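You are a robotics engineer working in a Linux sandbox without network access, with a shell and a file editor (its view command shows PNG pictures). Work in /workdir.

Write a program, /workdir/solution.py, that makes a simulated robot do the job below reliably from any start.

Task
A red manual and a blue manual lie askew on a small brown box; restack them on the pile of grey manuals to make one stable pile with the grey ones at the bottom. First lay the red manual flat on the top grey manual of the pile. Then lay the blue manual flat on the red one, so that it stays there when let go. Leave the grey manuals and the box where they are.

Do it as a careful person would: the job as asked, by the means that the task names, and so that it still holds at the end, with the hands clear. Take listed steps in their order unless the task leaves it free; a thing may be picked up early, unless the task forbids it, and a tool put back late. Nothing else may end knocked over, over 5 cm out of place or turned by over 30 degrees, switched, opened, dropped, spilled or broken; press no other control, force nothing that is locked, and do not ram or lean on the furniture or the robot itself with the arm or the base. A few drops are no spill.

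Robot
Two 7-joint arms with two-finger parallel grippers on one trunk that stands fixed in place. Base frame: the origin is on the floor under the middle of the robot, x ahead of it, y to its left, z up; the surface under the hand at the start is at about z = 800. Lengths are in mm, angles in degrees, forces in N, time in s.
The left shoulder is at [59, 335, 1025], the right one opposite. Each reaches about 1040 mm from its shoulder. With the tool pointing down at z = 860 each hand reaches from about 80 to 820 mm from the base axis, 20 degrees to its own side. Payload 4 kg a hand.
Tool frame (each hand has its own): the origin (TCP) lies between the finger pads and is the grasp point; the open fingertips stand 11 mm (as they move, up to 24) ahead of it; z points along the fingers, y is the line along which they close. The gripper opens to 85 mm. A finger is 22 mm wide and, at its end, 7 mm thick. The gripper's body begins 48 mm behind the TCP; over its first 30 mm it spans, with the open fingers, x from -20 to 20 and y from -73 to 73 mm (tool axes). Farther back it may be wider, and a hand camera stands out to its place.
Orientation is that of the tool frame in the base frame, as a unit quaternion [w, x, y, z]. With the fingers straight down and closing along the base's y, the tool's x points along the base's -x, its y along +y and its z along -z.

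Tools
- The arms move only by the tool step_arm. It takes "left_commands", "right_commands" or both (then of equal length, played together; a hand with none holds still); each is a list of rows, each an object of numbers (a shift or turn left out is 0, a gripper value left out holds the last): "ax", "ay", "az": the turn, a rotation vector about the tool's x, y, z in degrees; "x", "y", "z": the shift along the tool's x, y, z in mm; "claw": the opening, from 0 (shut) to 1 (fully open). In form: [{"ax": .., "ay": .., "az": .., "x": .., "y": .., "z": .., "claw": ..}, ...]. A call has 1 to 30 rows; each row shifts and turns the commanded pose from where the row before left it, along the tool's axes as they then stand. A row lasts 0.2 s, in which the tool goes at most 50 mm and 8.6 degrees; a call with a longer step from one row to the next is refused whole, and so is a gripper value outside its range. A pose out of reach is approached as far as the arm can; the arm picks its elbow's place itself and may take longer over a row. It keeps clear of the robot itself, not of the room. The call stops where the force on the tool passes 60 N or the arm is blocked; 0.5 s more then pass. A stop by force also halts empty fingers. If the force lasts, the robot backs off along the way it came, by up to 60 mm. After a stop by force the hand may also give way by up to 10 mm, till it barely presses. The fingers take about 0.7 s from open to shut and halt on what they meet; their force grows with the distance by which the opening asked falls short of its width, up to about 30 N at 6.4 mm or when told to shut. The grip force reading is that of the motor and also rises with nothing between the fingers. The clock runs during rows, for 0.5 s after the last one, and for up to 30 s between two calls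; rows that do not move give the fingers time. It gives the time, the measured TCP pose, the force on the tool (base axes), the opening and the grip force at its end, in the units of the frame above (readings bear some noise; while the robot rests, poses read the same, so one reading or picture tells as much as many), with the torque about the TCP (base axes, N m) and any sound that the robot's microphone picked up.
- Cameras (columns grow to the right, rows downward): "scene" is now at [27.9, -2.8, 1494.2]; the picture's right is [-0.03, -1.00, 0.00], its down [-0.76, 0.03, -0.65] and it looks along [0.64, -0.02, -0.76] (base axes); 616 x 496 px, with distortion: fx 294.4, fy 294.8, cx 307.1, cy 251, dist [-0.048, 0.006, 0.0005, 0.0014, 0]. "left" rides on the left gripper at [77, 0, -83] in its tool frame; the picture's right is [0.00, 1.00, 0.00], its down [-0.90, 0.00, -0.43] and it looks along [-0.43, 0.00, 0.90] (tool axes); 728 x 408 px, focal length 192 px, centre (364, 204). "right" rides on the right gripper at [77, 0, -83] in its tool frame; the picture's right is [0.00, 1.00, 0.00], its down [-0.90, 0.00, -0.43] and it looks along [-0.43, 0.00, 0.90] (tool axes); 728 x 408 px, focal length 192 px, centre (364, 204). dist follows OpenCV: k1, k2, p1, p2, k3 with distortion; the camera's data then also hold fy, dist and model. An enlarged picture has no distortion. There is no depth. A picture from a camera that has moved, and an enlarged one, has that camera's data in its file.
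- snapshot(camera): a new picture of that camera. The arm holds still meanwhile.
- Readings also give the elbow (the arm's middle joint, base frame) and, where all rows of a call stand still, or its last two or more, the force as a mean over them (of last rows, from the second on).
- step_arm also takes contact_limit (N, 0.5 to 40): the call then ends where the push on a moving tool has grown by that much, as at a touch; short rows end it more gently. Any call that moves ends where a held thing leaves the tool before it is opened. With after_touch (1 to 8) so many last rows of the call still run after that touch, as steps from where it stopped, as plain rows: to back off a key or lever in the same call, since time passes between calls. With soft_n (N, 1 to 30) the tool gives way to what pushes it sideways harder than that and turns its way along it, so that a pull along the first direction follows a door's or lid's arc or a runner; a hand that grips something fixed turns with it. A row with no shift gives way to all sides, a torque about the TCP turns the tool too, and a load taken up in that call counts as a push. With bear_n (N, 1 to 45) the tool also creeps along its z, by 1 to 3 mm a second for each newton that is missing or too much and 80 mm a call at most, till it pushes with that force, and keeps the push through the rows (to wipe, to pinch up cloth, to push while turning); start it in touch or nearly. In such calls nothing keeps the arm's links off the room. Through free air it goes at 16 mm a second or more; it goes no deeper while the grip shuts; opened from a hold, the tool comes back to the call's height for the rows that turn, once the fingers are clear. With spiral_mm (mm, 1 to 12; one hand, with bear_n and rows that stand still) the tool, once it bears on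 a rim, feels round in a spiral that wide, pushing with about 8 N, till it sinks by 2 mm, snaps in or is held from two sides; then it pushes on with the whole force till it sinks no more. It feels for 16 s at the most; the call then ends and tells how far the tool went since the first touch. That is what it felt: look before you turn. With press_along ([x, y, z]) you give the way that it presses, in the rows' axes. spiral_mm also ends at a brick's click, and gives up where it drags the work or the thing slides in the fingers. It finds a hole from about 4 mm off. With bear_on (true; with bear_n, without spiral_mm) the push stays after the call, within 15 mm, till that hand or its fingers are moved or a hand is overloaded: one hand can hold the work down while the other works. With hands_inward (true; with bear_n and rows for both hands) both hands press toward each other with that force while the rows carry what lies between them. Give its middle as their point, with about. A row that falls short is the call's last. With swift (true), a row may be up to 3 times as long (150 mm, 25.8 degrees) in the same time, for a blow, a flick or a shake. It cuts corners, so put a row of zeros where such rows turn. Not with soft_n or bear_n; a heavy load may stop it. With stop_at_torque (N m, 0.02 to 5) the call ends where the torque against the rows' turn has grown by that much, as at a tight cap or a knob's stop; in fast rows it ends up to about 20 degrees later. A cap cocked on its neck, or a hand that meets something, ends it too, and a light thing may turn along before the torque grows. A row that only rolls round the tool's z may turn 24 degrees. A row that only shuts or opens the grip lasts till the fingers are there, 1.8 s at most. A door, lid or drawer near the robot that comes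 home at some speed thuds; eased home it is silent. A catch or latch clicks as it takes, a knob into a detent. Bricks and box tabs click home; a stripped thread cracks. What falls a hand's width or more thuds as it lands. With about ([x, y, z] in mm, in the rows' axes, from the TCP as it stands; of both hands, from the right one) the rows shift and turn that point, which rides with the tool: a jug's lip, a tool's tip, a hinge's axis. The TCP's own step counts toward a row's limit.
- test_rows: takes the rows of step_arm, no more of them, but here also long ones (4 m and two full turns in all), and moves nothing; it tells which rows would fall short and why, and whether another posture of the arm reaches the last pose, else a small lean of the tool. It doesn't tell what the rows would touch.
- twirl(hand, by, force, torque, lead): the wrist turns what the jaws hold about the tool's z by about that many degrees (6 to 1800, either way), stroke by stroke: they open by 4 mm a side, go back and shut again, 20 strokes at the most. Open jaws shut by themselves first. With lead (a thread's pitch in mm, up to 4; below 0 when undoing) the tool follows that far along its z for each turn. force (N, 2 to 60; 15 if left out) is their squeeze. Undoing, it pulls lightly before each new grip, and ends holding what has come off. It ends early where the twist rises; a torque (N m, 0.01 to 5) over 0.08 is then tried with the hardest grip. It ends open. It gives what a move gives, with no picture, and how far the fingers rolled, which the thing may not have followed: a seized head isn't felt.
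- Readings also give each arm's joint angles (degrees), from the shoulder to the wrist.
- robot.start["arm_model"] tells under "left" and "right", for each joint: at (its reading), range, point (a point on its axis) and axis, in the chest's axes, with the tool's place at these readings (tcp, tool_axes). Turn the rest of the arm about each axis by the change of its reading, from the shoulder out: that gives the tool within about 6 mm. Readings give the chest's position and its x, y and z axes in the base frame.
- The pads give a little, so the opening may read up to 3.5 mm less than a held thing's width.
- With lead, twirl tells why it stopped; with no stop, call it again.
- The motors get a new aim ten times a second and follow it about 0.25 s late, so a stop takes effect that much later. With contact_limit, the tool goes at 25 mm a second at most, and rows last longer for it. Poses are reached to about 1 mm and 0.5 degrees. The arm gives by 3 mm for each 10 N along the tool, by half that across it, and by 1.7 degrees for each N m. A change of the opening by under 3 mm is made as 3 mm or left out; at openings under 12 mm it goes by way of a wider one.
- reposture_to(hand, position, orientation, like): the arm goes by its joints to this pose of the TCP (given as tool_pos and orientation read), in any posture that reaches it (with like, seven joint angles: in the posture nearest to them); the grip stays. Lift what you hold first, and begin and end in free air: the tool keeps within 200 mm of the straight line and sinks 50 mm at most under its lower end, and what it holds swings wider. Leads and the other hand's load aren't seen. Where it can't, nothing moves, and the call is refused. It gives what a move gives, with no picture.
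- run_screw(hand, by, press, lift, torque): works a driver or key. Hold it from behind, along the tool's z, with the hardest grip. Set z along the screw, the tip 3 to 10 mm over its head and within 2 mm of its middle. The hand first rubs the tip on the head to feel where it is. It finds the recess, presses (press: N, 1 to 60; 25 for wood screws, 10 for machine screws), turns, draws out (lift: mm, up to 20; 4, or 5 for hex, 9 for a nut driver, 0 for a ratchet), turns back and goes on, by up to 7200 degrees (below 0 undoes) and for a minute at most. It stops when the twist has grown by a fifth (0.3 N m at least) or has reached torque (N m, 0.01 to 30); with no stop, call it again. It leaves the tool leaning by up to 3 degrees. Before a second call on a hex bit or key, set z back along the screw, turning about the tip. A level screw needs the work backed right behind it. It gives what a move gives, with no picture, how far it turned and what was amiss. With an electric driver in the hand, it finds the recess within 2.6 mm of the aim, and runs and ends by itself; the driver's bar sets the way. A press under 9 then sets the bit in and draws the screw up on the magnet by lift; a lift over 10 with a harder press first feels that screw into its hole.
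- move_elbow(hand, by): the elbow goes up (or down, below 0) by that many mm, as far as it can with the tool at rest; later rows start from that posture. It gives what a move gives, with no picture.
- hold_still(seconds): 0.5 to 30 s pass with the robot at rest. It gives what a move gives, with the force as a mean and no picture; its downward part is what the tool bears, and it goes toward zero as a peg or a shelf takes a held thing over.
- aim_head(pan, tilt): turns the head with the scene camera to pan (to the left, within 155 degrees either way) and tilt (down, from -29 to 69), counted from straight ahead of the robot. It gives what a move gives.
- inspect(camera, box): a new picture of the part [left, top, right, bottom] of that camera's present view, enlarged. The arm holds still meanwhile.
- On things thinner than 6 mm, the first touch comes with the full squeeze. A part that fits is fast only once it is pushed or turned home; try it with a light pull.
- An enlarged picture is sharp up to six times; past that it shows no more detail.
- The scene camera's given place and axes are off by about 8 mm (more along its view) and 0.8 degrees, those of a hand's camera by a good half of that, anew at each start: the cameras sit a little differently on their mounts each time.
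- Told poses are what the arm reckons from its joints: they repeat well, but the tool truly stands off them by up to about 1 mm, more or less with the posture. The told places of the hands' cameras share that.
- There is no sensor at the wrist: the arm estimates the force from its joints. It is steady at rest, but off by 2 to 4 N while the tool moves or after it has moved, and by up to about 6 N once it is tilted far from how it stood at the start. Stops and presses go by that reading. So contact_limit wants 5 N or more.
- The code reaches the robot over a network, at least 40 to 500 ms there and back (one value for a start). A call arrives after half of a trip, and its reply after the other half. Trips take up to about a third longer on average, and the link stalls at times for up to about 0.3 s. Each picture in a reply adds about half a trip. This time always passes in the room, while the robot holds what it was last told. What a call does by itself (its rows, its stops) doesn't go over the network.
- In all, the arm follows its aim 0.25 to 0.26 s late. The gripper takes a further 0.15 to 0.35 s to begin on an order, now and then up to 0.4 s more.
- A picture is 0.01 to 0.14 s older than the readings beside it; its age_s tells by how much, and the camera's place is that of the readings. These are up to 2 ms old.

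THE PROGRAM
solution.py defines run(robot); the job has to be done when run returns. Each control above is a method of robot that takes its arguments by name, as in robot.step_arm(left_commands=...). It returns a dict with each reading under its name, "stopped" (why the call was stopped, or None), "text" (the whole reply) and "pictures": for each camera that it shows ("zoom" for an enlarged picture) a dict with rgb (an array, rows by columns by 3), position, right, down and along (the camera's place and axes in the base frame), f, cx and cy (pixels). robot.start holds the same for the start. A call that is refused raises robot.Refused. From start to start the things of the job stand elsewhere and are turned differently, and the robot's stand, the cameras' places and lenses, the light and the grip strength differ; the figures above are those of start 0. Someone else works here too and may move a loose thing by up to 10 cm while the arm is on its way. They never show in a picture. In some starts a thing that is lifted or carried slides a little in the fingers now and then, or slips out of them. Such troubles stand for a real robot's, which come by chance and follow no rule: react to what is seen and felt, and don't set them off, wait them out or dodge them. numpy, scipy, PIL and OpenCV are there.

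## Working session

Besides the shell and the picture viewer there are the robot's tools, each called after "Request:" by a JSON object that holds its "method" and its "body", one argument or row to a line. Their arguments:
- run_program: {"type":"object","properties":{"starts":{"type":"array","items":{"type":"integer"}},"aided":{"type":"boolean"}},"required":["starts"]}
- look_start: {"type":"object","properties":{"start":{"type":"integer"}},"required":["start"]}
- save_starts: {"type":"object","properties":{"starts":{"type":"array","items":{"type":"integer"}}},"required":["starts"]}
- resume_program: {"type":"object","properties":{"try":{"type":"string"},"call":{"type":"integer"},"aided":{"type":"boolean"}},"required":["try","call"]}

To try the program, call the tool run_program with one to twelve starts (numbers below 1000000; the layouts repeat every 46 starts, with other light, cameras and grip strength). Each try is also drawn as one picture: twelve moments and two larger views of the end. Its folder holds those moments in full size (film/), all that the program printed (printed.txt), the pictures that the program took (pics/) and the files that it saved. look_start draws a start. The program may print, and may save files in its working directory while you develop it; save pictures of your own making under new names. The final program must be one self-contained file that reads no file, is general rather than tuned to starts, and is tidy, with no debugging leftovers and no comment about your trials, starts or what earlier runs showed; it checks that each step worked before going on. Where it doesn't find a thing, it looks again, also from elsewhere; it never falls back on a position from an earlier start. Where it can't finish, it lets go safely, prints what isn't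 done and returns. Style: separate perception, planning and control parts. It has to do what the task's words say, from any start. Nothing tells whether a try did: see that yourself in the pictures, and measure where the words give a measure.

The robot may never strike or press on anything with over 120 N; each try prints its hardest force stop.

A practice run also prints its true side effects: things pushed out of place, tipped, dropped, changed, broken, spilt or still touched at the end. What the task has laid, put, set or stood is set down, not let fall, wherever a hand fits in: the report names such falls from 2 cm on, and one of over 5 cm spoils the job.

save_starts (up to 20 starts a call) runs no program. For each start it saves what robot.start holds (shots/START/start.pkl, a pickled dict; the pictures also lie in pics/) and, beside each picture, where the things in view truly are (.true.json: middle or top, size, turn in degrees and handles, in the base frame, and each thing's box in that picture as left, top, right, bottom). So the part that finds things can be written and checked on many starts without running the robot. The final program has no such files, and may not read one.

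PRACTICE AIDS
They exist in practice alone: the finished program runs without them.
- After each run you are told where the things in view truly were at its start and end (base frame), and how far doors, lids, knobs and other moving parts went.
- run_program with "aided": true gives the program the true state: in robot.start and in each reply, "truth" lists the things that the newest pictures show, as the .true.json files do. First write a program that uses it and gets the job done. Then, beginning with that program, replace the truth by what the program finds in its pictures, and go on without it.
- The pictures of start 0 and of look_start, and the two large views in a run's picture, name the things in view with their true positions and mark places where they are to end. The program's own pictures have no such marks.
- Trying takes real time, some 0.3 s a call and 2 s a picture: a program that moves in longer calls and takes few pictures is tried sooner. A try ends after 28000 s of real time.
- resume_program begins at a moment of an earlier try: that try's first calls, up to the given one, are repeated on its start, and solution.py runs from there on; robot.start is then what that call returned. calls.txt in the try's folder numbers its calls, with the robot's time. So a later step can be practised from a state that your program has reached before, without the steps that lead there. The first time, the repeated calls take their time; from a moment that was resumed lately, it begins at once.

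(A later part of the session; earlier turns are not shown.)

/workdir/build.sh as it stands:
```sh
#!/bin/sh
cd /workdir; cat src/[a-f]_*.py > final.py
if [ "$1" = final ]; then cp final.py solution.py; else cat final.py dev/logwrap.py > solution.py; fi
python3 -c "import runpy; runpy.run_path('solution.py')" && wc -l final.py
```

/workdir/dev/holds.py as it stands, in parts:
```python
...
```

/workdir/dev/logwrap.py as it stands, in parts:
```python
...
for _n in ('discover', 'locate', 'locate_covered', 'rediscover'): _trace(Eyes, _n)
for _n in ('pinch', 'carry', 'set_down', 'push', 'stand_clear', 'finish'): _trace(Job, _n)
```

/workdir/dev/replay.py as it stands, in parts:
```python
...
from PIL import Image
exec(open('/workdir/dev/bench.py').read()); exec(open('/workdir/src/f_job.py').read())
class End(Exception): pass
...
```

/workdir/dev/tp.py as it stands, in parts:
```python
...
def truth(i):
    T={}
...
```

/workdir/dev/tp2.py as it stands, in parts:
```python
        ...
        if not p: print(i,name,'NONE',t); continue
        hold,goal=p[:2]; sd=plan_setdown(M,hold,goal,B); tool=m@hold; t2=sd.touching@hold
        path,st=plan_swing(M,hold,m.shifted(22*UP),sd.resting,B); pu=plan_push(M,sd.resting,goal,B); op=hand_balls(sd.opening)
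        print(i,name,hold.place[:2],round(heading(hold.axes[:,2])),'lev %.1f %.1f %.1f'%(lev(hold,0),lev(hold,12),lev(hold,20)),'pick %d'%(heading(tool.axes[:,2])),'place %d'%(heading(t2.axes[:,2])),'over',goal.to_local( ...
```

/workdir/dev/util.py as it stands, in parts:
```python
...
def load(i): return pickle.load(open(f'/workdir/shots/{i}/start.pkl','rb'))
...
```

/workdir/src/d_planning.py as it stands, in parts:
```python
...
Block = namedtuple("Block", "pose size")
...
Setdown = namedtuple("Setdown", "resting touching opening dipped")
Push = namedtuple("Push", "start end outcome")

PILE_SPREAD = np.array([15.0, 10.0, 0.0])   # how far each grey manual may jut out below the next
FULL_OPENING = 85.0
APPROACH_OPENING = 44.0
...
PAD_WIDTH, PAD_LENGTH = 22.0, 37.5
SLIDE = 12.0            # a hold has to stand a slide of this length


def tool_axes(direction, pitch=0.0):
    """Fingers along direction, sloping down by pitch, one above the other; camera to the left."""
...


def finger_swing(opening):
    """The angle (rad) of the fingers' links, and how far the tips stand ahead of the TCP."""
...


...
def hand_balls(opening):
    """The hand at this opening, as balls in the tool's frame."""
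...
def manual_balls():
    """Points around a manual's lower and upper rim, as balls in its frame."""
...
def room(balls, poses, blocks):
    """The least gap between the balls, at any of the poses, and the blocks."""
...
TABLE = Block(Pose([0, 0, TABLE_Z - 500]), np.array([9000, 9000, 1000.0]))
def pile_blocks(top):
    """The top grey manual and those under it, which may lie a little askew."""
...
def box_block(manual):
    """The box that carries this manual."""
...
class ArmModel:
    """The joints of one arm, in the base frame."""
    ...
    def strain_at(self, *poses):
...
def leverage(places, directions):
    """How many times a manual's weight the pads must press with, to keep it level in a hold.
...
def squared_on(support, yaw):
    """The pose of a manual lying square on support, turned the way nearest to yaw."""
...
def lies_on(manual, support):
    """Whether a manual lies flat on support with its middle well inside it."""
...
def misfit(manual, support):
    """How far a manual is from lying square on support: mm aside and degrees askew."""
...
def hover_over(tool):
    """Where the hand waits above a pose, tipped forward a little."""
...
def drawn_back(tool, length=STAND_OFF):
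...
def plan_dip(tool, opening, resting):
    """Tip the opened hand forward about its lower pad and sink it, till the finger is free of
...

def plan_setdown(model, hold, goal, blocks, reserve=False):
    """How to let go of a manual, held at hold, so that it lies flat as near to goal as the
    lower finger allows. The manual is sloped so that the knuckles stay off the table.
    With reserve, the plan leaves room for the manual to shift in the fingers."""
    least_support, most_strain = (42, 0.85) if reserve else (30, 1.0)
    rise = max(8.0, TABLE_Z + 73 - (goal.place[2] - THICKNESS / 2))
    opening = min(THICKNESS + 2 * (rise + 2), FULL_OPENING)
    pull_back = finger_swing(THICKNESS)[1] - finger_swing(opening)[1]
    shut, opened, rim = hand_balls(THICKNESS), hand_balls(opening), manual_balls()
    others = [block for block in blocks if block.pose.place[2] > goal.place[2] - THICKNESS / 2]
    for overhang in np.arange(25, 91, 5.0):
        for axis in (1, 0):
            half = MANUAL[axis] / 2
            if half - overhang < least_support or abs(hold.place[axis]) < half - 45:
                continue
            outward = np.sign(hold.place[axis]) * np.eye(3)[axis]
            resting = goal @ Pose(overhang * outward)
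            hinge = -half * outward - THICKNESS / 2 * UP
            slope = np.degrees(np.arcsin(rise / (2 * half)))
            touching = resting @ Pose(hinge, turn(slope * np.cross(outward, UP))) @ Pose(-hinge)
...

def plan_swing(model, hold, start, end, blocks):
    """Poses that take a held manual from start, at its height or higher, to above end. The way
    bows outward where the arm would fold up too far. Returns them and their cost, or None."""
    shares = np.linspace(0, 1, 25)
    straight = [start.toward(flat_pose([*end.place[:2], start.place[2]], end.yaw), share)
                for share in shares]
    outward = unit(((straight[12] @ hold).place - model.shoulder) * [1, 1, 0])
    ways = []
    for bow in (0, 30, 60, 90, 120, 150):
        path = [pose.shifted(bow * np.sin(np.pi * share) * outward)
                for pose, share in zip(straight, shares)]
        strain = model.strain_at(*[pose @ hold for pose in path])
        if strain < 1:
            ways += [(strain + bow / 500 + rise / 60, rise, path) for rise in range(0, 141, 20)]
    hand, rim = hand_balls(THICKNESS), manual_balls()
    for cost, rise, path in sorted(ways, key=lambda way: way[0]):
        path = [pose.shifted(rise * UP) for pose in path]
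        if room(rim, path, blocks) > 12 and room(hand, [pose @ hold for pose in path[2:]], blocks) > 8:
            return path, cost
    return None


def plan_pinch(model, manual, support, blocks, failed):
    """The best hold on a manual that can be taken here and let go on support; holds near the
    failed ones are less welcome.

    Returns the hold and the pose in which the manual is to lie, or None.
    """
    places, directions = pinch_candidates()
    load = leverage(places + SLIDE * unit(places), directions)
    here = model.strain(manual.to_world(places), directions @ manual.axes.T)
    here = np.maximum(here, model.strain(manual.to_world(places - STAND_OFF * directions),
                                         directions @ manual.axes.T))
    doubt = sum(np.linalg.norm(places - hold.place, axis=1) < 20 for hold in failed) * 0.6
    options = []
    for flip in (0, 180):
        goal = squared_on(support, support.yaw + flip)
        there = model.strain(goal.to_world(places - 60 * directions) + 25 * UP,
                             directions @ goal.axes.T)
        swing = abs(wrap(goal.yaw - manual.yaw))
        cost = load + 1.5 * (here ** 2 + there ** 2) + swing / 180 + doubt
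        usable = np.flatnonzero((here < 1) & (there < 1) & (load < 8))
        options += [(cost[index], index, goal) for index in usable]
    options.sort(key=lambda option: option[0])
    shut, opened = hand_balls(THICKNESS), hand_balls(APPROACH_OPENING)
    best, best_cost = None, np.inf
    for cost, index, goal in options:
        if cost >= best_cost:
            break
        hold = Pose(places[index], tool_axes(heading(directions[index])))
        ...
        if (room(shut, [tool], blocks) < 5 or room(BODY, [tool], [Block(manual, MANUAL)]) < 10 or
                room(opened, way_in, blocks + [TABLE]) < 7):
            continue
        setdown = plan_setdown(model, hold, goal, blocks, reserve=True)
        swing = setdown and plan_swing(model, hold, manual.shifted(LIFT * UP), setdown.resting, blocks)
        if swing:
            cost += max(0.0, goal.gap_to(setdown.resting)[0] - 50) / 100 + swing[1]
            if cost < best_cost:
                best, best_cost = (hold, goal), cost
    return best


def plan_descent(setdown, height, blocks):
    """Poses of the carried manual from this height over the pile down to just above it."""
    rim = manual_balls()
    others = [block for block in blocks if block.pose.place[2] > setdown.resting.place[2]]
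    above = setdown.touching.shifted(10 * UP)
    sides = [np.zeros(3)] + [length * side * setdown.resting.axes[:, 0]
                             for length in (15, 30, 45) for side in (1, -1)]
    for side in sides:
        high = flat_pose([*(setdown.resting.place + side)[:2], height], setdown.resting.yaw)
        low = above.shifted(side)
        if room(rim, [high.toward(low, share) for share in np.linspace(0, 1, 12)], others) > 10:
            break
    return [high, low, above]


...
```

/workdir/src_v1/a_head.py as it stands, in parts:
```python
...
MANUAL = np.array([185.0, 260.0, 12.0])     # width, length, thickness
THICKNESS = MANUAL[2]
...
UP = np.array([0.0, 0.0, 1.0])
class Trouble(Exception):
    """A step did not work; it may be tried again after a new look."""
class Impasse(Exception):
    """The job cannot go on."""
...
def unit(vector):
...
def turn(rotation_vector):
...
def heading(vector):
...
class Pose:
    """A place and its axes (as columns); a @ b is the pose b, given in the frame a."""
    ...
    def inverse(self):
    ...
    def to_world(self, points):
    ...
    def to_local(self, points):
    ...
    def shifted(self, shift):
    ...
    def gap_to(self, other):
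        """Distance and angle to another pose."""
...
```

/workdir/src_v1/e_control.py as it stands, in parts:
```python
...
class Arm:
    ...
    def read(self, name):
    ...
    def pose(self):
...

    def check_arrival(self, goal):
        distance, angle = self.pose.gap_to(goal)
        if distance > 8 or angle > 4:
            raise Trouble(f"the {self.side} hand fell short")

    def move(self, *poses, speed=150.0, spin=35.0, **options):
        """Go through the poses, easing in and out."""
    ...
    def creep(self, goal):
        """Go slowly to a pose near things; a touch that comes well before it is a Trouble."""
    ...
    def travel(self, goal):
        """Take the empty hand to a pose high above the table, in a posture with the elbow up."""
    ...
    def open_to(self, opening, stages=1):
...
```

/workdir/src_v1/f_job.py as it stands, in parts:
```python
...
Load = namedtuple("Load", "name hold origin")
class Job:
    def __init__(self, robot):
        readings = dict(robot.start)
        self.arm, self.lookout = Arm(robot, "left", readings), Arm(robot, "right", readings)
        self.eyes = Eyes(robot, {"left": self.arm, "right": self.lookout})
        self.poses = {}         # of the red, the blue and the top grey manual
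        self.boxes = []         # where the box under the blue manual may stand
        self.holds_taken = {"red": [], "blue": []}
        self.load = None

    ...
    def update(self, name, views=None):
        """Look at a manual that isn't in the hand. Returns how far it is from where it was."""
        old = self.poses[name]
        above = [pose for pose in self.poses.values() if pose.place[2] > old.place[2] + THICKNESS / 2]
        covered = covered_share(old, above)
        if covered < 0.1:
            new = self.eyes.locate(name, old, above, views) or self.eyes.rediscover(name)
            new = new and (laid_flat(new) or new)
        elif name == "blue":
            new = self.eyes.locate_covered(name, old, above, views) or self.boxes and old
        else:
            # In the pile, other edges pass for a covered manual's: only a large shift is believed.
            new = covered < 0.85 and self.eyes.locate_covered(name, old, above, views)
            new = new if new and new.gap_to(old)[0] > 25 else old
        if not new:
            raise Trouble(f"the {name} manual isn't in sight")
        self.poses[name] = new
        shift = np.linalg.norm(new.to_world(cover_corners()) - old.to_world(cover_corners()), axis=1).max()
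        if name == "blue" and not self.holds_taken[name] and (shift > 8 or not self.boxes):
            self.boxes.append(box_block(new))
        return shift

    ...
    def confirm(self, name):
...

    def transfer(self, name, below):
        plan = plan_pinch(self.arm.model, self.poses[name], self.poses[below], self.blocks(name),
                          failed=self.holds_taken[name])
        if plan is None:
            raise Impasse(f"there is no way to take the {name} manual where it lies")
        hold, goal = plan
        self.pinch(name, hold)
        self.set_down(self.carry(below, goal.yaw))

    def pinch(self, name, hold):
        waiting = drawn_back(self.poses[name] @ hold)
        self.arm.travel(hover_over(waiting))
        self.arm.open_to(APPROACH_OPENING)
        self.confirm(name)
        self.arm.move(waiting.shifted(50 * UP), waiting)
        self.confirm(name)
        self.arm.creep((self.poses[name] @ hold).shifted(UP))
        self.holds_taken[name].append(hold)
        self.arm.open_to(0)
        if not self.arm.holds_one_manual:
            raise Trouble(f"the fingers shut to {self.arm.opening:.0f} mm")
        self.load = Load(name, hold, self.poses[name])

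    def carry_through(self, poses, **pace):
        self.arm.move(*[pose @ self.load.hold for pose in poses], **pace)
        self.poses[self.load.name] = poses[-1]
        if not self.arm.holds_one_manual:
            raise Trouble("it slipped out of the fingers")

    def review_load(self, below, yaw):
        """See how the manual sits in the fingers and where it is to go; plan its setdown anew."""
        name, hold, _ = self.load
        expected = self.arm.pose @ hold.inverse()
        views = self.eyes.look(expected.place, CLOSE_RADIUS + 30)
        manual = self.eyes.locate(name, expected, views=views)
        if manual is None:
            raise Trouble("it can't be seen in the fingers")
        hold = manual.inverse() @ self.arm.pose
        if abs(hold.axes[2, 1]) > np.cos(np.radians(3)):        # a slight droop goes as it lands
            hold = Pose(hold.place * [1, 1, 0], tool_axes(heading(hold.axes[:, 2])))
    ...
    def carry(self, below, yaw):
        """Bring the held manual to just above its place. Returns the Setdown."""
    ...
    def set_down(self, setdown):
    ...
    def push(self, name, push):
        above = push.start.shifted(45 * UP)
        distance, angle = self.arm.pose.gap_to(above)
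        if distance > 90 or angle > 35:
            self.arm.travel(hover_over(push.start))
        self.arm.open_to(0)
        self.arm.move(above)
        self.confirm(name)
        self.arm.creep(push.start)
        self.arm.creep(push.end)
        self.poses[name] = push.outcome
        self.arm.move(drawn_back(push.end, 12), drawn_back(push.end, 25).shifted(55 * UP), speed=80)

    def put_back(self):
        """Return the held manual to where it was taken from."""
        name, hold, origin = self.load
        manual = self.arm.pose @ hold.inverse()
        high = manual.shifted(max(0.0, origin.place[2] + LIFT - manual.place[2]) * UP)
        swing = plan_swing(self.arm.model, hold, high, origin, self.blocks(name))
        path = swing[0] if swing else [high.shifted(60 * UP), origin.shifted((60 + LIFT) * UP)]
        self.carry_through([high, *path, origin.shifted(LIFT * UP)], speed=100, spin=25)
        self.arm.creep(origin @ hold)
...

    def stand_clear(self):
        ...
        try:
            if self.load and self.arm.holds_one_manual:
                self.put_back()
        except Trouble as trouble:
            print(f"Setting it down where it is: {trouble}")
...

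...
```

```bash
cd /workdir && cat > tmp/a.py <<'EOF'
import os; os.chdir('/workdir/dev'); import sys; sys.path.insert(0,'.')
from tp import *
i=2
s=pickle.load(open(f'../shots/{i}/start.pkl','rb')); model=ArmModel(s,'left'); red,blue,grey=truth(i)
blocks=[Block(blue,MANUAL),box_block(blue)]+pile_blocks(grey); goal=squared_on(grey,49)
def lev(h,s): return leverage((h.place+s*unit(h.place))[None],h.axes[:,2][None])[0]
for x,y,d in ((-68,100,-36),(-66,94,-24),(-70,94,-24),(-74,94,-24),(-74,88,-24),(-77,88,-24)):
  hold=Pose([x,y,0],tool_axes(d)); print(x,y,d,'lev',np.array([lev(hold,0),lev(hold,12),lev(hold,20)]))
  for rise,opening in ((37,85),(37,76),(37,66),(42,85)):
            pull_back = finger_swing(THICKNESS)[1] - finger_swing(opening)[1]
            shut, opened, rim = hand_balls(THICKNESS), hand_balls(opening), manual_balls()
            overhang=80
            axis=1; half = MANUAL[axis] / 2
            outward = np.sign(hold.place[axis]) * np.eye(3)[axis]
            resting = goal @ Pose(overhang * outward)
            hinge = -half * outward - THICKNESS / 2 * UP
            slope = np.degrees(np.arcsin(rise / (2 * half)))
            touching = resting @ Pose(hinge, turn(slope * np.cross(outward, UP))) @ Pose(-hinge)
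            touching = drawn_back(touching @ hold, -pull_back) @ hold.inverse()
            tool = touching @ hold
            pivot = np.array([0, -opening / 2, finger_swing(opening)[1] - 22]); lower=opened[opened[:,1]<0]; o=[]
            for pitch in (5,8, 11, 14, 17):
                dipped = Pose(tool.to_world(pivot), tool_axes(heading(tool.axes[:, 2]), pitch)) @ Pose(-pivot)
                places = resting.to_local(dipped.to_world(lower[:, :3]))
                under = (np.abs(places[:, :2]) < MANUAL[:2] / 2 + 2 + lower[:, 3:] / 2).all(1)
                k=np.argmax(np.where(under,places[:,2]+lower[:,3],-99)); highest=places[k,2]+lower[k,3]
                dipped=dipped.shifted((-THICKNESS / 2 - 3.5 - highest) * UP)
                o.append('%5.1f(%3.0f)'%(room(lower,[dipped],[TABLE]),lower[k,2]))
            way_out = [tool] + [drawn_back(plan_dip(tool,opening,resting), length) for length in (0, 15, 30, 50)]
            print('  ',rise,opening,np.array([10*model.strain_at(tool, drawn_back(tool, 50)),room(opened, way_out, blocks),room(opened, [tool], [TABLE])]),*o)
EOF
python3 tmp/a.py
```

```text
-68 100 -36 lev [2.3 2.6 2.8]
   37 85 [ 9.3 15.4  3.8] -43.3(-56) -43.8(-56) -44.1(-56) -44.3(-56) -44.2(-56)
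   37 76 [9.7 9.7 7.9]  -7.7(-44)  -8.0(-44) -40.4(-56) -40.7(-56) -40.9(-56)
   37 66 [10.   9.  12.6]  -6.3(-42)  -6.6(-42) -10.5(-47) -36.6(-56) -37.0(-56)
   42 85 [ 9.6 18.8  8.7] -43.3(-56) -43.8(-56) -44.1(-56) -44.3(-56) -44.2(-56)
-66 94 -24 lev [2.2 2.5 2.7]
   37 85 [ 2.9 13.1  1.8] -43.3(-56) -43.8(-56) -44.1(-56) -44.3(-56) -44.2(-56)
   37 76 [3.2 6.4 6. ] -11.4(-49) -11.8(-49) -40.4(-56) -40.7(-56) -40.9(-56)
   37 66 [3.4 6.1 9.5]  -9.5(-47) -10.0(-47) -10.5(-47) -10.8(-47) -37.0(-56)
   42 85 [ 3.1 13.2  6.4] -43.3(-56) -43.8(-56) -44.1(-56) -44.3(-56) -44.2(-56)
-70 94 -24 lev [2.1 2.4 2.6]
   37 85 [3.1 7.5 1.8]  -9.0(-46)  -9.2(-46) -44.1(-56) -44.3(-56) -44.2(-56)
   37 76 [3.3 6.8 6. ]  -7.7(-44)  -8.0(-44)  -8.1(-44)  -8.2(-44) -40.9(-56)
   37 66 [3.5 6.1 9.5]  -6.3(-42)  -6.6(-42)  -6.8(-42)  -7.0(-42)  -7.0(-42)
   42 85 [3.2 7.5 6.4]  -9.0(-46)  -9.2(-46) -44.1(-56) -44.3(-56) -44.2(-56)
-74 94 -24 lev [2.2 2.5 2.8]
   37 85 [3.2 7.7 1.8]  -5.0(-42)  -4.9(-42)  -4.8(-42)  -9.3(-46) -44.2(-56)
   37 76 [3.4 6.7 6. ]  -4.1(-39)  -4.1(-39)  -4.1(-39)  -3.9(-39)  -3.7(-39)
   37 66 [3.6 6.  9.5]  -3.2(-37)  -3.2(-37)  -3.2(-37)  -3.1(-37)  -3.0(-37)
   42 85 [3.4 7.8 6.4]  -5.0(-42)  -4.9(-42)  -4.8(-42)  -9.3(-46) -44.2(-56)
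-74 88 -24 lev [2.1 2.3 2.8]
   37 85 [2.5 1.8 0.9]  -5.0(-42)  -4.9(-42)  -4.8(-42)  -9.3(-46) -44.2(-56)
   37 76 [2.7 0.8 5.2]  -4.1(-39)  -4.1(-39)  -4.1(-39)  -3.9(-39)  -3.7(-39)
   37 66 [2.9 0.5 8.7]  -3.2(-37)  -3.2(-37)  -3.2(-37)  -3.1(-37)  -3.0(-37)
   42 85 [2.6 1.8 5.5]  -5.0(-42)  -4.9(-42)  -4.8(-42)  -9.3(-46) -44.2(-56)
-77 88 -24 lev [2.2 2.6 3.5]
   37 85 [2.5 4.3 0.9]  -0.9(-38)  -0.7(-38)  -4.8(-42)  -4.6(-42)  -4.4(-42)
   37 76 [2.8 1.4 5.2]  -0.5(-35)  -0.3(-35)   0.0(-35)   0.3(-35)  -3.7(-39)
   37 66 [3.  1.  8.7]  -0.0(-32)   0.2(-32)   0.4(-32)   0.7(-32)   1.1(-32)
   42 85 [2.7 4.4 5.5]  -0.9(-38)  -0.7(-38)  -4.8(-42)  -4.6(-42)  -4.4(-42)
```

```bash
cd /workdir && python3 - <<'EOF'
p='src/d_planning.py'; s=open(p).read()
s=s.replace('''Push = namedtuple("Push", "start end outcome")
''','''Push = namedtuple("Push", "start end outcome")
# The tool's pose in the manual's frame, the leverage after a slide, and where the manual is to lie.
Pinch = namedtuple("Pinch", "hold leverage goal")
''')
s=s.replace("SLIDE = 12.0            # a hold has to stand a slide of this length\n","SLIDE = 12.0            # a hold has to stand a slide of this length\nSAFE_LEVERAGE = 3.3     # what even a weak grip bears\n")
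s=s.replace('''    failed ones are less welcome.

    Returns the hold and the pose in which the manual is to lie, or None.
    """''','''    failed ones are less welcome. Returns a Pinch or None."""''')
s=s.replace("    load = leverage(places + SLIDE * unit(places), directions)\n","    levers = leverage(places + SLIDE * unit(places), directions)\n")
s=s.replace("cost = load + 1.5 *","cost = 1.5 * levers + 1.5 *").replace("(load < 8)","(levers < 8)")
s=s.replace("best, best_cost = (hold, goal), cost","best, best_cost = Pinch(hold, levers[index], goal), cost")
s=s.replace("(42, 0.85) if reserve","(42, 0.9) if reserve")
s=s.replace("for bow in (0, 30, 60, 90, 120, 150):","for bow in range(0, 181, 30):")
s=s.replace('''def plan_descent(''','''def plan_draw_out(manual, pinch, under):
    """Where to draw a manual that overhangs the one under it too little for a safe hold;
    None if there is no need, or if it would lie too far off the middle there."""
    drawn = drawn_back(manual @ pinch.hold, 35) @ pinch.hold.inverse()
    if pinch.leverage > SAFE_LEVERAGE and lies_on(drawn, under) and misfit(drawn, under)[0] < 60:
        return drawn
    return None


def plan_descent(''')
open(p,'w').write(s)

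p='src/e_control.py'; s=open(p).read()
s=s.replace('''    def check_arrival(self, goal):
        distance, angle = self.pose.gap_to(goal)
        if distance > 8 or angle > 4:
''','''    def is_near(self, pose, distance, angle):
        return np.all(np.less(self.pose.gap_to(pose), (distance, angle)))

    def check_arrival(self, goal):
        if not self.is_near(goal, 8, 4):
''')
open(p,'w').write(s)

p='src/f_job.py'; s=open(p).read()
s=s.replace('''        self.holds_taken = {"red": [], "blue": []}\n''','''        self.handled = set()\n        self.failed_holds = {"red": [], "blue": []}\n''')
s=s.replace('''if name == "blue" and not self.holds_taken[name] and''','''if name == "blue" and name not in self.handled and''')
i=s.index("    def transfer(self"); j=s.index("    def carry_through(")
s=s[:i]+'''    def transfer(self, name, below):
        """Carry a manual to the pile, or first draw it out for a better hold."""
        manual = self.poses[name]
        pinch = plan_pinch(self.arm.model, manual, self.poses[below], self.blocks(name),
                           self.failed_holds[name])
        if pinch is None:
            raise Impasse(f"there is no way to take the {name} manual where it lies")
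        self.pinch(name, pinch.hold)
        drawn = plan_draw_out(self.poses[name], pinch, self.poses["blue"])
        if drawn:
            self.draw_out(drawn)
        else:
            self.set_down(self.carry(below, pinch.goal.yaw))

    def pinch(self, name, hold):
        waiting = drawn_back(self.poses[name] @ hold)
        way = [waiting]
        if not self.arm.is_near(waiting, 45, 25):
            self.arm.travel(hover_over(waiting))
            self.confirm(name)
            way.insert(0, waiting.shifted(50 * UP))
        self.arm.open_to(APPROACH_OPENING)
        self.arm.move(*way)
        self.confirm(name)
        self.arm.creep((self.poses[name] @ hold).shifted(UP))
        self.handled.add(name)
        self.arm.open_to(0)
        self.load = Load(name, hold, self.poses[name])
        if not self.arm.holds_one_manual:
            raise Trouble(f"the fingers shut to {self.arm.opening:.0f} mm")

    def draw_out(self, drawn):
        name, hold, origin = self.load
        self.carry_through([origin.shifted(5 * UP), drawn.shifted(5 * UP), drawn], speed=40)
        self.load = None
        self.arm.open_to(APPROACH_OPENING)
        self.arm.move(drawn_back(drawn @ hold), speed=60)

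'''+s[j:]
s=s.replace('''        try:
            if self.load and self.arm.holds_one_manual:
                self.put_back()''','''        if self.load:
            self.failed_holds[self.load.name].append(self.load.hold)
        try:
            if self.load and self.arm.holds_one_manual:
                self.put_back()''')
s=s.replace('''        distance, angle = self.arm.pose.gap_to(above)
        if distance > 90 or angle > 35:
''','''        if not self.arm.is_near(above, 90, 35):
''')
s=s.replace("        name, hold, origin = self.load\n        self.carry_through([origin.shifted(5","        _, hold, origin = self.load\n        self.carry_through([origin.shifted(5")
open(p,'w').write(s)
EOF
sed -i "s/hold,goal=p\[:2\]/hold,goal=p.hold,p.goal/" dev/tp2.py; sed -i "s/for _n in ('pinch', 'carry',/for _n in ('pinch', 'draw_out', 'carry',/" dev/logwrap.py; ./build.sh
cd dev; (OMP_NUM_THREADS=1 timeout 500 python3 tp2.py 0 5 6 4 > ../tmp/tp_0.txt 2>&1 &);  OMP_NUM_THREADS=1 timeout 500 python3 tp2.py 2 11 28 10; sleep 10; cat ../tmp/tp_0.txt
```

```text
1352 final.py
2 red [-87.5 113.8] -24 lev 3.0 5.0 7.6 pick -53 place 25 over [ 0. 60.] bow 90 0.7 z925 table 4.6 6.1 push -40 t 0.7
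2 red+30 [-78.7  94.9] -18 lev 2.6 2.9 4.0 pick -48 place 31 over [ 0. 75.] bow 120 0.5 z925 table 1.3 5.2 push -40 t 2.2
2 blue [-65.5  87.4] -24 lev 1.9 2.2 2.4 pick -69 place 25 over [ 0. 80.] bow 60 0.5 z913 table 9.0 2.0 push -40 t 7.9
11 red [-87.3 114.3] -18 lev 3.3 5.5 8.8 pick -48 place 31 over [-0. 55.] bow 90 1.1 z925 table 4.1 7.4 push -40 t 0.8
11 red+30 [-78.7  94.9] -18 lev 2.6 2.9 4.0 pick -48 place 31 over [ 0. 75.] bow 150 0.9 z925 table 1.3 5.2 push -40 t 1.4
11 blue [  20.3 -101.9] 72 lev 1.8 2.1 2.7 pick 26 place -59 over [  0. -70.] bow 150 1.4 z973 table 14.9 5.4 push -41 t 14.9
28 red [-87.3 114.3] -18 lev 3.3 5.5 8.8 pick -48 place 31 over [-0. 55.] bow 120 1.4 z945 table 4.1 7.4 push -40 t 0.8
28 red+30 [-78.7 111.5] -18 lev 3.3 4.2 6.1 pick -48 place 31 over [ 0. 60.] bow 120 1.1 z925 table 3.7 5.2 push -40 t 2.0
28 blue [  20.3 -101.9] 72 lev 1.8 2.1 2.7 pick 26 place -59 over [  0. -70.] bow 150 1.4 z973 table 14.9 5.4 push -41 t 12.8
10 red [-87.5 113.8] -24 lev 3.0 5.0 7.6 pick -53 place 25 over [ 0. 60.] bow 120 0.8 z925 table 4.6 6.1 push -40 t 0.7
10 red+30 [-78.7  94.9] -18 lev 2.6 2.9 4.0 pick -48 place 31 over [ 0. 75.] bow 120 0.5 z925 table 1.3 5.2 push -40 t 1.5
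10 blue [-65.5  87.4] -24 lev 1.9 2.2 2.4 pick -69 place 25 over [ 0. 80.] bow 60 0.6 z913 table 9.0 2.0 push -40 t 11.5
0 red [-87.5 113.8] -24 lev 3.0 5.0 7.6 pick -53 place 25 over [ 0. 60.] bow 90 0.4 z925 table 4.6 6.1 push -40 t 0.6
0 red+30 [-78.7  94.9] -18 lev 2.6 2.9 4.0 pick -48 place 31 over [ 0. 75.] bow 90 0.4 z925 table 1.3 5.2 push -40 t 3.6
0 blue [-65.5  87.4] -24 lev 1.9 2.2 2.4 pick -69 place 25 over [ 0. 80.] bow 90 0.2 z913 table 9.0 2.0 push -40 t 0.9
5 red [-87.5 113.8] -24 lev 3.0 5.0 7.6 pick -99 place -19 over [ 0. 60.] bow 0 0.0 z925 table 4.6 6.1 push -41 t 0.5
5 red+30 [-78.7  94.9] -18 lev 2.6 2.9 4.0 pick -93 place -13 over [ 0. 75.] bow 0 0.0 z925 table 1.3 5.2 push -41 t 2.7
5 blue [-73.   93.1] -18 lev 2.6 2.7 2.9 pick -107 place -13 over [ 0. 75.] bow 0 0.6 z913 table 8.8 9.0 push -41 t 1.2
6 red [-87.3 114.3] -18 lev 3.3 5.5 8.8 pick -48 place 31 over [-0. 55.] bow 120 0.9 z925 table 4.1 7.4 push -40 t 0.7
6 red+30 [-78.7  94.9] -18 lev 2.6 2.9 4.0 pick -48 place 31 over [ 0. 75.] bow 150 0.9 z925 table 1.3 5.2 push -40 t 1.4
6 blue [  20.3 -101.9] 72 lev 1.8 2.1 2.7 pick 26 place -59 over [  0. -70.] bow 150 1.4 z973 table 14.9 5.4 push -41 t 14.4
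4 red [-87.5 113.8] -24 lev 3.0 5.0 7.6 pick -53 place 25 over [ 0. 60.] bow 90 1.0 z925 table 4.6 6.1 push -40 t 0.8
4 red+30 [-78.7  94.9] -18 lev 2.6 2.9 4.0 pick -48 place 31 over [ 0. 75.] bow 120 0.6 z925 table 1.3 5.2 push -40 t 1.7
4 blue [  20.3 -101.9] 72 lev 1.8 2.1 2.7 pick 26 place -59 over [  0. -70.] bow 120 1.2 z973 table 14.9 5.4 push -41 t 13.2
```

```bash
cd /workdir && python3 - <<'EOF'
p='src/d_planning.py'; s=open(p).read()
i=s.index("def plan_setdown("); j=s.index("def plan_swing(")
s=s[:i]+'''def plan_release(hold, resting, outward):
    """How to let go of a manual, held at hold, whose near edge faces outward in its own frame.
    It is sloped so that the knuckles stay off the table. Returns a Setdown or None."""
    length = MANUAL @ np.abs(outward)
    hinge = -length / 2 * outward - THICKNESS / 2 * UP
    for rise in range(20, 49, 4):
        opening = min(THICKNESS + 2 * (rise + 2), FULL_OPENING)
        slope = np.degrees(np.arcsin(rise / length))
        tool = resting @ Pose(hinge, turn(slope * np.cross(outward, UP))) @ Pose(-hinge) @ hold
        # The opening fingers draw the manual back with them.
        tool = drawn_back(tool, finger_swing(opening)[1] - finger_swing(THICKNESS)[1])
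        if room(hand_balls(opening), [tool], [TABLE]) > 3:
            return Setdown(resting, tool @ hold.inverse(), opening, plan_dip(tool, opening, resting))
    return None


def plan_setdown(model, hold, goal, blocks, reserve=False):
    """How to let go of a manual so that it lies flat as near to goal as the lower finger allows.
    With reserve, the plan leaves room for the manual to shift in the fingers."""
    least_support, most_strain, spare = (42, 0.9, 2.5) if reserve else (30, 1.0, 0.0)
    shut, rim = hand_balls(THICKNESS), manual_balls()
    others = [block for block in blocks if block.pose.place[2] > goal.place[2] - THICKNESS / 2]
    for axis in np.argsort(MANUAL[:2] / 2 - np.abs(hold.place[:2])):
        outward = np.sign(hold.place[axis]) * np.eye(3)[axis]
        release = MANUAL[axis] / 2 - abs(hold.place[axis]) < 50 and plan_release(hold, goal, outward)
        if not release:
            continue
        opened = hand_balls(release.opening)
        if room(opened, [release.dipped], [TABLE]) < spare:
            continue
        for overhang in np.arange(25, MANUAL[axis] / 2 - least_support, 5.0):
            resting, touching, dipped = (pose.shifted(overhang * goal.axes @ outward)
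                                         for pose in (goal, release.touching, release.dipped))
            tool = touching @ hold
            way_out = [tool] + [drawn_back(dipped, length) for length in (0, 15, 30, 50)]
            if (model.strain_at(tool, drawn_back(tool, 50)) < most_strain and
                    room(shut, [tool], blocks) > 4 and room(opened, way_out, blocks) > 4 and
                    room(rim, [touching], others) > 3 + spare):
                return Setdown(resting, touching, release.opening, dipped)
    return None


'''+s[j:]
open(p,'w').write(s)
EOF
./build.sh; sed -i "s/'table %.1f %.1f'%(/'op %.0f table %.1f %.1f'%(sd.opening,/" dev/tp2.py
cd dev; (OMP_NUM_THREADS=1 timeout 500 python3 tp2.py 0 5 6 4 > ../tmp/tp_0.txt 2>&1 &);  OMP_NUM_THREADS=1 timeout 500 python3 tp2.py 2 11 28 10; sleep 10; cat ../tmp/tp_0.txt
```

```text
1361 final.py
2 red [-87.5 113.8] -24 lev 3.0 5.0 7.6 pick -53 place 25 over [ 0. 60.] bow 90 0.7 z925 op 85 table 3.6 6.1 push -40 t 0.7
2 red+30 [-78.7  94.9] -18 lev 2.6 2.9 4.0 pick -48 place 31 over [ 0. 75.] bow 120 0.5 z925 op 85 table 4.1 5.2 push -40 t 1.0
2 blue [-65.5  87.4] -24 lev 1.9 2.2 2.4 pick -69 place 25 over [ 0. 80.] bow 60 0.5 z913 op 56 table 4.3 3.3 push -40 t 7.2
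11 red [-87.3 114.3] -18 lev 3.3 5.5 8.8 pick -48 place 31 over [-0. 55.] bow 90 1.1 z925 op 85 table 3.1 7.4 push -40 t 0.8
11 red+30 [-78.7  94.9] -18 lev 2.6 2.9 4.0 pick -48 place 31 over [ 0. 75.] bow 150 0.9 z925 op 85 table 4.1 5.2 push -40 t 1.0
11 blue [  20.3 -101.9] 72 lev 1.8 2.1 2.7 pick 26 place -59 over [  0. -70.] bow 150 1.4 z973 op 56 table 9.1 6.5 push -41 t 13.3
28 red [-87.3 114.3] -18 lev 3.3 5.5 8.8 pick -48 place 31 over [-0. 55.] bow 120 1.4 z945 op 85 table 3.1 7.4 push -40 t 0.8
28 red+30 [-78.7 111.5] -18 lev 3.3 4.2 6.1 pick -48 place 31 over [ 0. 60.] bow 120 1.1 z925 op 85 table 6.6 5.2 push -40 t 1.7
28 blue [  20.3 -101.9] 72 lev 1.8 2.1 2.7 pick 26 place -59 over [  0. -70.] bow 150 1.4 z973 op 56 table 9.1 6.5 push -41 t 11.5
10 red [-87.5 113.8] -24 lev 3.0 5.0 7.6 pick -53 place 25 over [ 0. 60.] bow 120 0.8 z925 op 85 table 3.6 6.1 push -40 t 0.7
10 red+30 [-78.7  94.9] -18 lev 2.6 2.9 4.0 pick -48 place 31 over [ 0. 75.] bow 120 0.5 z925 op 85 table 4.1 5.2 push -40 t 0.9
10 blue [-65.5  87.4] -24 lev 1.9 2.2 2.4 pick -69 place 25 over [ 0. 80.] bow 60 0.6 z913 op 56 table 4.3 3.3 push -40 t 10.3
0 red [-87.5 113.8] -24 lev 3.0 5.0 7.6 pick -53 place 24 over [-60.  -0.] bow 120 0.2 z925 op 64 table 5.8 7.4 push -10 t 0.6
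0 red+30 [-78.7  94.9] -18 lev 2.6 2.9 4.0 pick -48 place 31 over [ 0. 75.] bow 90 0.4 z925 op 85 table 4.1 5.2 push -40 t 1.2
0 blue [-65.5  87.4] -24 lev 1.9 2.2 2.4 pick -69 place 25 over [ 0. 80.] bow 90 0.2 z913 op 56 table 4.3 3.3 push -40 t 0.8
5 red [-87.5 113.8] -24 lev 3.0 5.0 7.6 pick -99 place -20 over [-60.  -0.] bow 0 0.0 z925 op 64 table 5.8 7.4 push -56 t 0.5
5 red+30 [-78.7  94.9] -18 lev 2.6 2.9 4.0 pick -93 place -13 over [ 0. 75.] bow 0 0.0 z925 op 85 table 4.1 5.2 push -41 t 1.2
5 blue [-75.1  81. ] -6 lev 2.7 3.1 3.6 pick -96 place -2 over [-60.  -0.] bow 0 0.0 z913 op 56 table 12.4 17.2 push -11 t 0.7
6 red [-87.3 114.3] -18 lev 3.3 5.5 8.8 pick -48 place 31 over [-0. 55.] bow 120 0.9 z925 op 85 table 3.1 7.4 push -40 t 0.7
6 red+30 [-78.7  94.9] -18 lev 2.6 2.9 4.0 pick -48 place 31 over [ 0. 75.] bow 150 0.9 z925 op 85 table 4.1 5.2 push -40 t 1.0
6 blue [  20.3 -101.9] 72 lev 1.8 2.1 2.7 pick 26 place -59 over [  0. -70.] bow 150 1.4 z973 op 56 table 9.1 6.5 push -41 t 13.3
4 red [-87.5 113.8] -24 lev 3.0 5.0 7.6 pick -53 place 25 over [ 0. 60.] bow 90 1.0 z925 op 85 table 3.6 6.1 push -40 t 0.8
4 red+30 [-78.7  94.9] -18 lev 2.6 2.9 4.0 pick -48 place 31 over [ 0. 75.] bow 120 0.6 z925 op 85 table 4.1 5.2 push -40 t 1.1
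4 blue [  20.3 -101.9] 72 lev 1.8 2.1 2.7 pick 26 place -59 over [  0. -70.] bow 120 1.2 z973 op 56 table 9.1 6.5 push -41 t 12.2
```

```bash
cd /workdir && python3 - <<'EOF'
p='src/d_planning.py'; s=open(p).read()
s=s.replace("for axis in np.argsort(MANUAL[:2] / 2 - np.abs(hold.place[:2])):","for axis in (1, 0):")
open(p,'w').write(s)
EOF
./build.sh
```

```text
1361 final.py
```

Request:
{"method": "run_program", "body": {
  "starts": [59,24,28,11,5,21,6,9],
  "aided": true
}}

```text
start 59: the program ran to its end; ended at 274 s after 159 calls; force stops 0; side effects: none; picture: runs/012_start59/film.png
truly, at the start (base frame, mm): lab manual middle [700.0, 50.0, 903.0], turned -30.0 degrees; lab manual middle [957.0, 336.0, 830.0], turned 49.0 degrees; lab manual middle [707.0, 43.0, 891.0], turned -45.0 degrees; burn paper box middle [707.0, 43.0, 842.0], turned -45.0 degrees
truly, at the end (base frame, mm): lab manual middle [959.0, 339.0, 842.0], turned 50.0 degrees; lab manual middle [958.0, 335.0, 830.0], turned 49.0 degrees; lab manual middle [957.0, 343.0, 854.0], turned 50.0 degrees; burn paper box middle [707.0, 43.0, 842.0], turned -45.0 degrees
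Done: the red manual lies on the grey pile and the blue one on the red.

start 24: the program ran to its end; ended at 251 s after 155 calls; force stops 0; side effects: none; picture: runs/012_start24/film.png
truly, at the start (base frame, mm): lab manual middle [629.0, 50.0, 903.0], turned -30.0 degrees; lab manual middle [817.0, 266.0, 830.0], turned 49.0 degrees; lab manual middle [636.0, 43.0, 891.0], turned -45.0 degrees; burn paper box middle [636.0, 43.0, 842.0], turned -45.0 degrees
truly, at the end (base frame, mm): lab manual middle [820.0, 268.0, 842.0], turned 50.0 degrees; lab manual middle [818.0, 265.0, 830.0], turned 49.0 degrees; lab manual middle [820.0, 272.0, 854.0], turned 50.0 degrees; burn paper box middle [637.0, 43.0, 842.0], turned -45.0 degrees; tied lead coil middle [846.0, -186.0, 828.0], turned -8.0 degrees; tied lead coil middle [846.0, -186.0, 809.0], turned -45.0 degrees
Done: the red manual lies on the grey pile and the blue one on the red.

start 28: the program ran to its end; ended at 263 s after 154 calls; force stops 0; side effects: none; picture: runs/012_start28/film.png
truly, at the start (base frame, mm): lab manual middle [559.0, 49.0, 903.0], turned -30.0 degrees; lab manual middle [762.0, 281.0, 830.0], turned 49.0 degrees; lab manual middle [566.0, 42.0, 891.0], turned -45.0 degrees; burn paper box middle [566.0, 42.0, 842.0], turned -45.0 degrees; lab manual middle [762.0, 281.0, 818.0], turned 42.0 degrees; tied lead coil middle [791.0, -171.0, 828.0], turned -8.0 degrees; lab manual middle [762.0, 281.0, 806.0], turned 35.0 degrees; tied lead coil middle [798.0, 20.0, 828.0], turned 66.0 degrees; tied lead coil middle [791.0, -171.0, 809.0], turned -45.0 degrees
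truly, at the end (base frame, mm): lab manual middle [765.0, 285.0, 842.0], turned 50.0 degrees; lab manual middle [763.0, 281.0, 830.0], turned 49.0 degrees; lab manual middle [763.0, 286.0, 854.0], turned -130.0 degrees; burn paper box middle [566.0, 42.0, 842.0], turned -45.0 degrees; tied lead coil middle [791.0, -171.0, 828.0], turned -8.0 degrees; tied lead coil middle [791.0, -171.0, 809.0], turned -45.0 degrees
  BIG ERROR 122 locate_covered red [-3.1 -5.6 -0.  -1.7]
Done: the red manual lies on the grey pile and the blue one on the red.

start 11: the program ran to its end; ended at 248 s after 155 calls; force stops 0; side effects: none; picture: runs/012_start11/film.png
truly, at the start (base frame, mm): lab manual middle [594.0, 85.0, 903.0], turned -30.0 degrees; lab manual middle [774.0, 293.0, 830.0], turned 49.0 degrees; lab manual middle [601.0, 78.0, 891.0], turned -45.0 degrees; burn paper box middle [601.0, 78.0, 842.0], turned -45.0 degrees
truly, at the end (base frame, mm): lab manual middle [775.0, 296.0, 842.0], turned 50.0 degrees; lab manual middle [775.0, 292.0, 830.0], turned 49.0 degrees; lab manual middle [772.0, 298.0, 854.0], turned -130.0 degrees; burn paper box middle [601.0, 78.0, 842.0], turned -45.0 degrees; tied lead coil middle [802.0, -160.0, 828.0], turned -8.0 degrees
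Done: the red manual lies on the grey pile and the blue one on the red.

start 5: the program ran to its end; ended at 242 s after 157 calls; force stops 0; side effects: none; picture: runs/012_start5/film.png
truly, at the start (base frame, mm): lab manual middle [480.0, -310.0, 903.0], turned -75.0 degrees; lab manual middle [900.0, -219.0, 830.0], turned 4.0 degrees; lab manual middle [480.0, -320.0, 891.0], turned -90.0 degrees; burn paper box middle [480.0, -320.0, 842.0], turned -90.0 degrees; tied lead coil middle [600.0, -559.0, 828.0], turned -53.0 degrees; tied lead coil middle [600.0, -559.0, 809.0], turned -90.0 degrees
truly, at the end (base frame, mm): lab manual middle [902.0, -218.0, 842.0], turned 4.0 degrees; lab manual middle [900.0, -220.0, 830.0], turned 4.0 degrees; lab manual middle [905.0, -214.0, 854.0], turned 5.0 degrees; burn paper box middle [480.0, -320.0, 842.0], turned -90.0 degrees; socket tower middle [560.0, -749.0, 920.0], turned -70.0 degrees
Done: the red manual lies on the grey pile and the blue one on the red.

start 21: the program ran to its end; ended at 261 s after 155 calls; force stops 0; side effects: none; picture: runs/012_start21/film.png
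truly, at the start (base frame, mm): lab manual middle [559.0, 50.0, 903.0], turned -30.0 degrees; lab manual middle [935.0, 455.0, 830.0], turned 49.0 degrees; lab manual middle [566.0, 43.0, 891.0], turned -45.0 degrees; burn paper box middle [566.0, 43.0, 842.0], turned -45.0 degrees
truly, at the end (base frame, mm): lab manual middle [937.0, 455.0, 842.0], turned 49.0 degrees; lab manual middle [936.0, 454.0, 830.0], turned 49.0 degrees; lab manual middle [938.0, 458.0, 854.0], turned 48.0 degrees; burn paper box middle [566.0, 43.0, 842.0], turned -45.0 degrees
Done: the red manual lies on the grey pile and the blue one on the red.

start 6: the program ran to its end; ended at 271 s after 155 calls; force stops 0; side effects: none; picture: runs/012_start6/film.png
truly, at the start (base frame, mm): lab manual middle [594.0, 85.0, 903.0], turned -30.0 degrees; lab manual middle [788.0, 308.0, 830.0], turned 49.0 degrees; lab manual middle [601.0, 78.0, 891.0], turned -45.0 degrees; burn paper box middle [601.0, 78.0, 842.0], turned -45.0 degrees; lab manual middle [788.0, 308.0, 818.0], turned 42.0 degrees; lab manual middle [788.0, 308.0, 806.0], turned 35.0 degrees
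truly, at the end (base frame, mm): lab manual middle [790.0, 310.0, 842.0], turned 50.0 degrees; lab manual middle [789.0, 307.0, 830.0], turned 49.0 degrees; lab manual middle [786.0, 310.0, 854.0], turned -130.0 degrees; burn paper box middle [601.0, 78.0, 842.0], turned -45.0 degrees; tied lead coil middle [817.0, -145.0, 828.0], turned -8.0 degrees
Done: the red manual lies on the grey pile and the blue one on the red.

start 9: the program ran to its end; ended at 275 s after 155 calls; force stops 0; side effects: none; picture: runs/012_start9/film.png
truly, at the start (base frame, mm): lab manual middle [629.0, 50.0, 903.0], turned -30.0 degrees; lab manual middle [1022.0, 471.0, 830.0], turned 49.0 degrees; lab manual middle [636.0, 43.0, 891.0], turned -45.0 degrees; burn paper box middle [636.0, 43.0, 842.0], turned -45.0 degrees
truly, at the end (base frame, mm): lab manual middle [1022.0, 471.0, 842.0], turned 49.0 degrees; lab manual middle [1023.0, 470.0, 830.0], turned 49.0 degrees; lab manual middle [1020.0, 475.0, 854.0], turned 49.0 degrees; burn paper box middle [636.0, 43.0, 842.0], turned -45.0 degrees
  BIG ERROR 122 locate blue [ 2.4  1.7 -4.4  0.1]
Done: the red manual lies on the grey pile and the blue one on the red.
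```

```bash
cd /workdir && python3 dev/holds.py runs/012_start*; cat > dev/step.py <<'EOF'
import sys,re
# print the lines of one step kind, compactly
d,kind=sys.argv[1:3]; on=False
for l in open(d+'/brief.txt'):
    if l.startswith('=='): on=any(k in l for k in kind.split(','))
    if on and 'inspec right' not in l:
        l=re.sub(r' q\[.*?\] e\d+','',l.rstrip()); l=re.sub(r' \[[-\d]+,[-\d]+,8(06|18)\][-\d]+/\d+','',l); print(l[:140])
EOF
python3 dev/step.py runs/012_start24 draw_out,set_down
```

```text
start11  F32 0,0,0/1 0,0,0/1 -3,-3,10/1 -2,-2,9/1 -2,-4,10/10 || F32 0,0,0/0 0,0,0/0 1,5,0/1 1,5,0/1 1,5,0/0 0,5,0/5 ||
start21  F30 0,0,0/1 0,0,0/1 1,2,-0/1 1,2,-0/1 -0,4,-2/1 -2,3,-2/9 || F30 0,0,0/1 0,0,0/1 -3,1,-3/1 -3,1,-3/1 -3,7,-3/1 -4,6,-3/5 ||
start24  F20 0,0,0/1 0,0,0/1 -7,5,-2/1 -10,10,-2/1 -10,9,-2/9 || F20 0,0,0/1 -1,-1,0/1 -1,-2,2/1 -1,-2,2/1 -1,-2,2/1 -1,-2,2/5 ||
start28  F43 0,0,0/1 -0,1,0/1 -5,1,9/1 -5,1,9/1 -9,4,4/1 -10,2,5/9 || F43 0,0,0/0 0,0,0/0 -0,-1,-1/0 -0,-1,-1/0 1,-1,0/1 1,-1,1/5 ||
start5  F33 0,0,0/1 0,0,0/1 -1,-1,0/1 -1,-1,0/1 -6,7,0/1 -5,6,0/9 || F33 0,0,0/1 0,0,0/1 -1,-1,0/1 -1,-1,0/1 -2,1,1/0 -1,2,1/6 ||
start59  F21 0,0,0/1 0,0,0/1 -1,2,-4/1 -1,2,-4/1 -1,2,-3/1 -2,1,-3/9 || F21 0,0,0/0 0,0,0/0 -2,3,0/1 -2,3,0/1 -4,5,-1/1 -4,5,-1/5 ||
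start6  F22 0,0,0/1 0,0,0/1 1,2,-1/0 1,1,-1/1 1,-1,0/9 || F22 0,0,0/1 0,0,0/1 0,-1,-0/1 0,-1,-0/1 0,-1,0/1 0,-0,-0/5 ||
start9  F37 0,0,0/1 0,0,0/1 1,0,-1/0 1,0,-1/1 -0,-0,-0/1 -1,4,3/8 || F36 0,0,0/1 0,0,0/1 -1,-2,1/1 -1,-2,1/1 -1,-2,1/0 -0,-1,0/5 ||
== draw_out []
#39 step_a l t75.8 p[590,221,904] F[2,0,-2] w12.0/20.1
#40 step_a l t77.2 p[591,221,904] F[1,-2,0] w43.6/0.1
#41 step_a l t79.8 p[552,273,903] F[2,-1,0] w43.6/0.0
#42 inspec scene [609,79,903]-30/0 [817,266,830]49/0 [636,43,891]-45/0
   -> locate red [610.4,79.4,902.4]-29.6/0.1 err [ 1.4  0.4 -0.6  0.4]
   -> locate_covered blue [637.5,43.2,891.0]-44.9/0.0 err [ 1.5  0.2 -0.   0.1]
#44 inspec scene [609,79,903]-30/0 [817,266,830]49/0 [636,43,891]-45/0
   -> locate grey [819.0,267.6,829.4]49.1/0.0 err [ 2.   1.6 -0.6  0.1]
== set_down []
#68 step_a l t111.4 p[649,313,878] F[-2,0,-1] w12.0/19.5
#69 step_a l t113.6 p[650,313,878] F[-1,1,0] w85.2/0.0
#70 step_a l t116.6 p[654,324,867] F[0,0,2] w85.2/0.0
#71 inspec scene [771,310,842]50/0 [817,266,830]49/0 [636,43,891]-45/0
   -> locate red [772.8,311.7,841.1]50.3/0.0 err [ 1.8  1.7 -0.9  0.3]
#73 step_a l t119.1 p[640,316,866] F[-2,0,0] w85.2/0.1
#74 inspec scene [771,310,842]50/0 [817,266,830]49/0 [636,43,891]-45/0
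   -> locate red [772.8,311.7,841.1]50.3/0.0 err [ 1.8  1.7 -0.9  0.3]
#76 step_a l t121.6 p[606,297,867] F[-1,0,0] w85.2/0.1
#77 step_a l t123.2 p[606,296,937] F[-1,0,0] w85.2/0.0
#78 inspec scene [771,310,842]50/0 [817,266,830]49/0 [636,43,891]-45/0
   -> locate blue [637.7,43.2,890.7]-44.9/0.1 err [ 1.7  0.2 -0.3  0.1]
#80 inspec scene [771,310,842]50/0 [817,266,830]49/0 [636,43,891]-45/0
   -> locate red [772.8,311.7,841.1]50.3/0.0 err [ 1.8  1.7 -0.9  0.3]
   -> locate_covered grey [818.5,267.4,830.0]49.2/0.0 err [ 1.5  1.4 -0.   0.2]
== set_down []
#127 step_a l t202.0 p[654,325,872] F[-2,-1,-2] w12.0/19.5
#128 step_a l t204.0 p[654,325,871] F[-1,-1,0] w56.4/0.1
#129 step_a l t206.2 p[657,328,862] F[-1,0,1] w56.4/0.1
#130 inspec scene [818,269,842]50/0 [818,266,830]49/0 [765,320,854]50/0
   -> locate blue [766.4,321.9,853.2]49.8/0.2 err [ 1.4  1.9 -0.8 -0.2]
#132 step_a l t208.7 p[642,320,863] F[-2,-2,2] w56.8/0.0
#133 inspec scene [818,269,842]50/0 [818,266,830]49/0 [765,320,854]50/0
   -> locate blue [766.5,322.0,853.1]49.8/0.2 err [ 1.5  2.  -0.9 -0.2]
#135 step_a l t211.1 p[608,303,862] F[-1,1,0] w56.8/0.0
#136 step_a l t212.7 p[608,304,932] F[-1,0,0] w56.4/0.1
#137 inspec scene [818,269,842]50/0 [818,266,830]49/0 [765,320,854]50/0
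   -> locate blue [766.4,321.7,853.3]49.8/0.1 err [ 1.4  1.7 -0.7 -0.2]
#139 inspec scene [818,269,842]50/0 [818,266,830]49/0 [765,320,854]50/0
   -> locate_covered red [819.7,270.1,842.0]49.8/0.0 err [ 1.7  1.1 -0.  -0.2]
```

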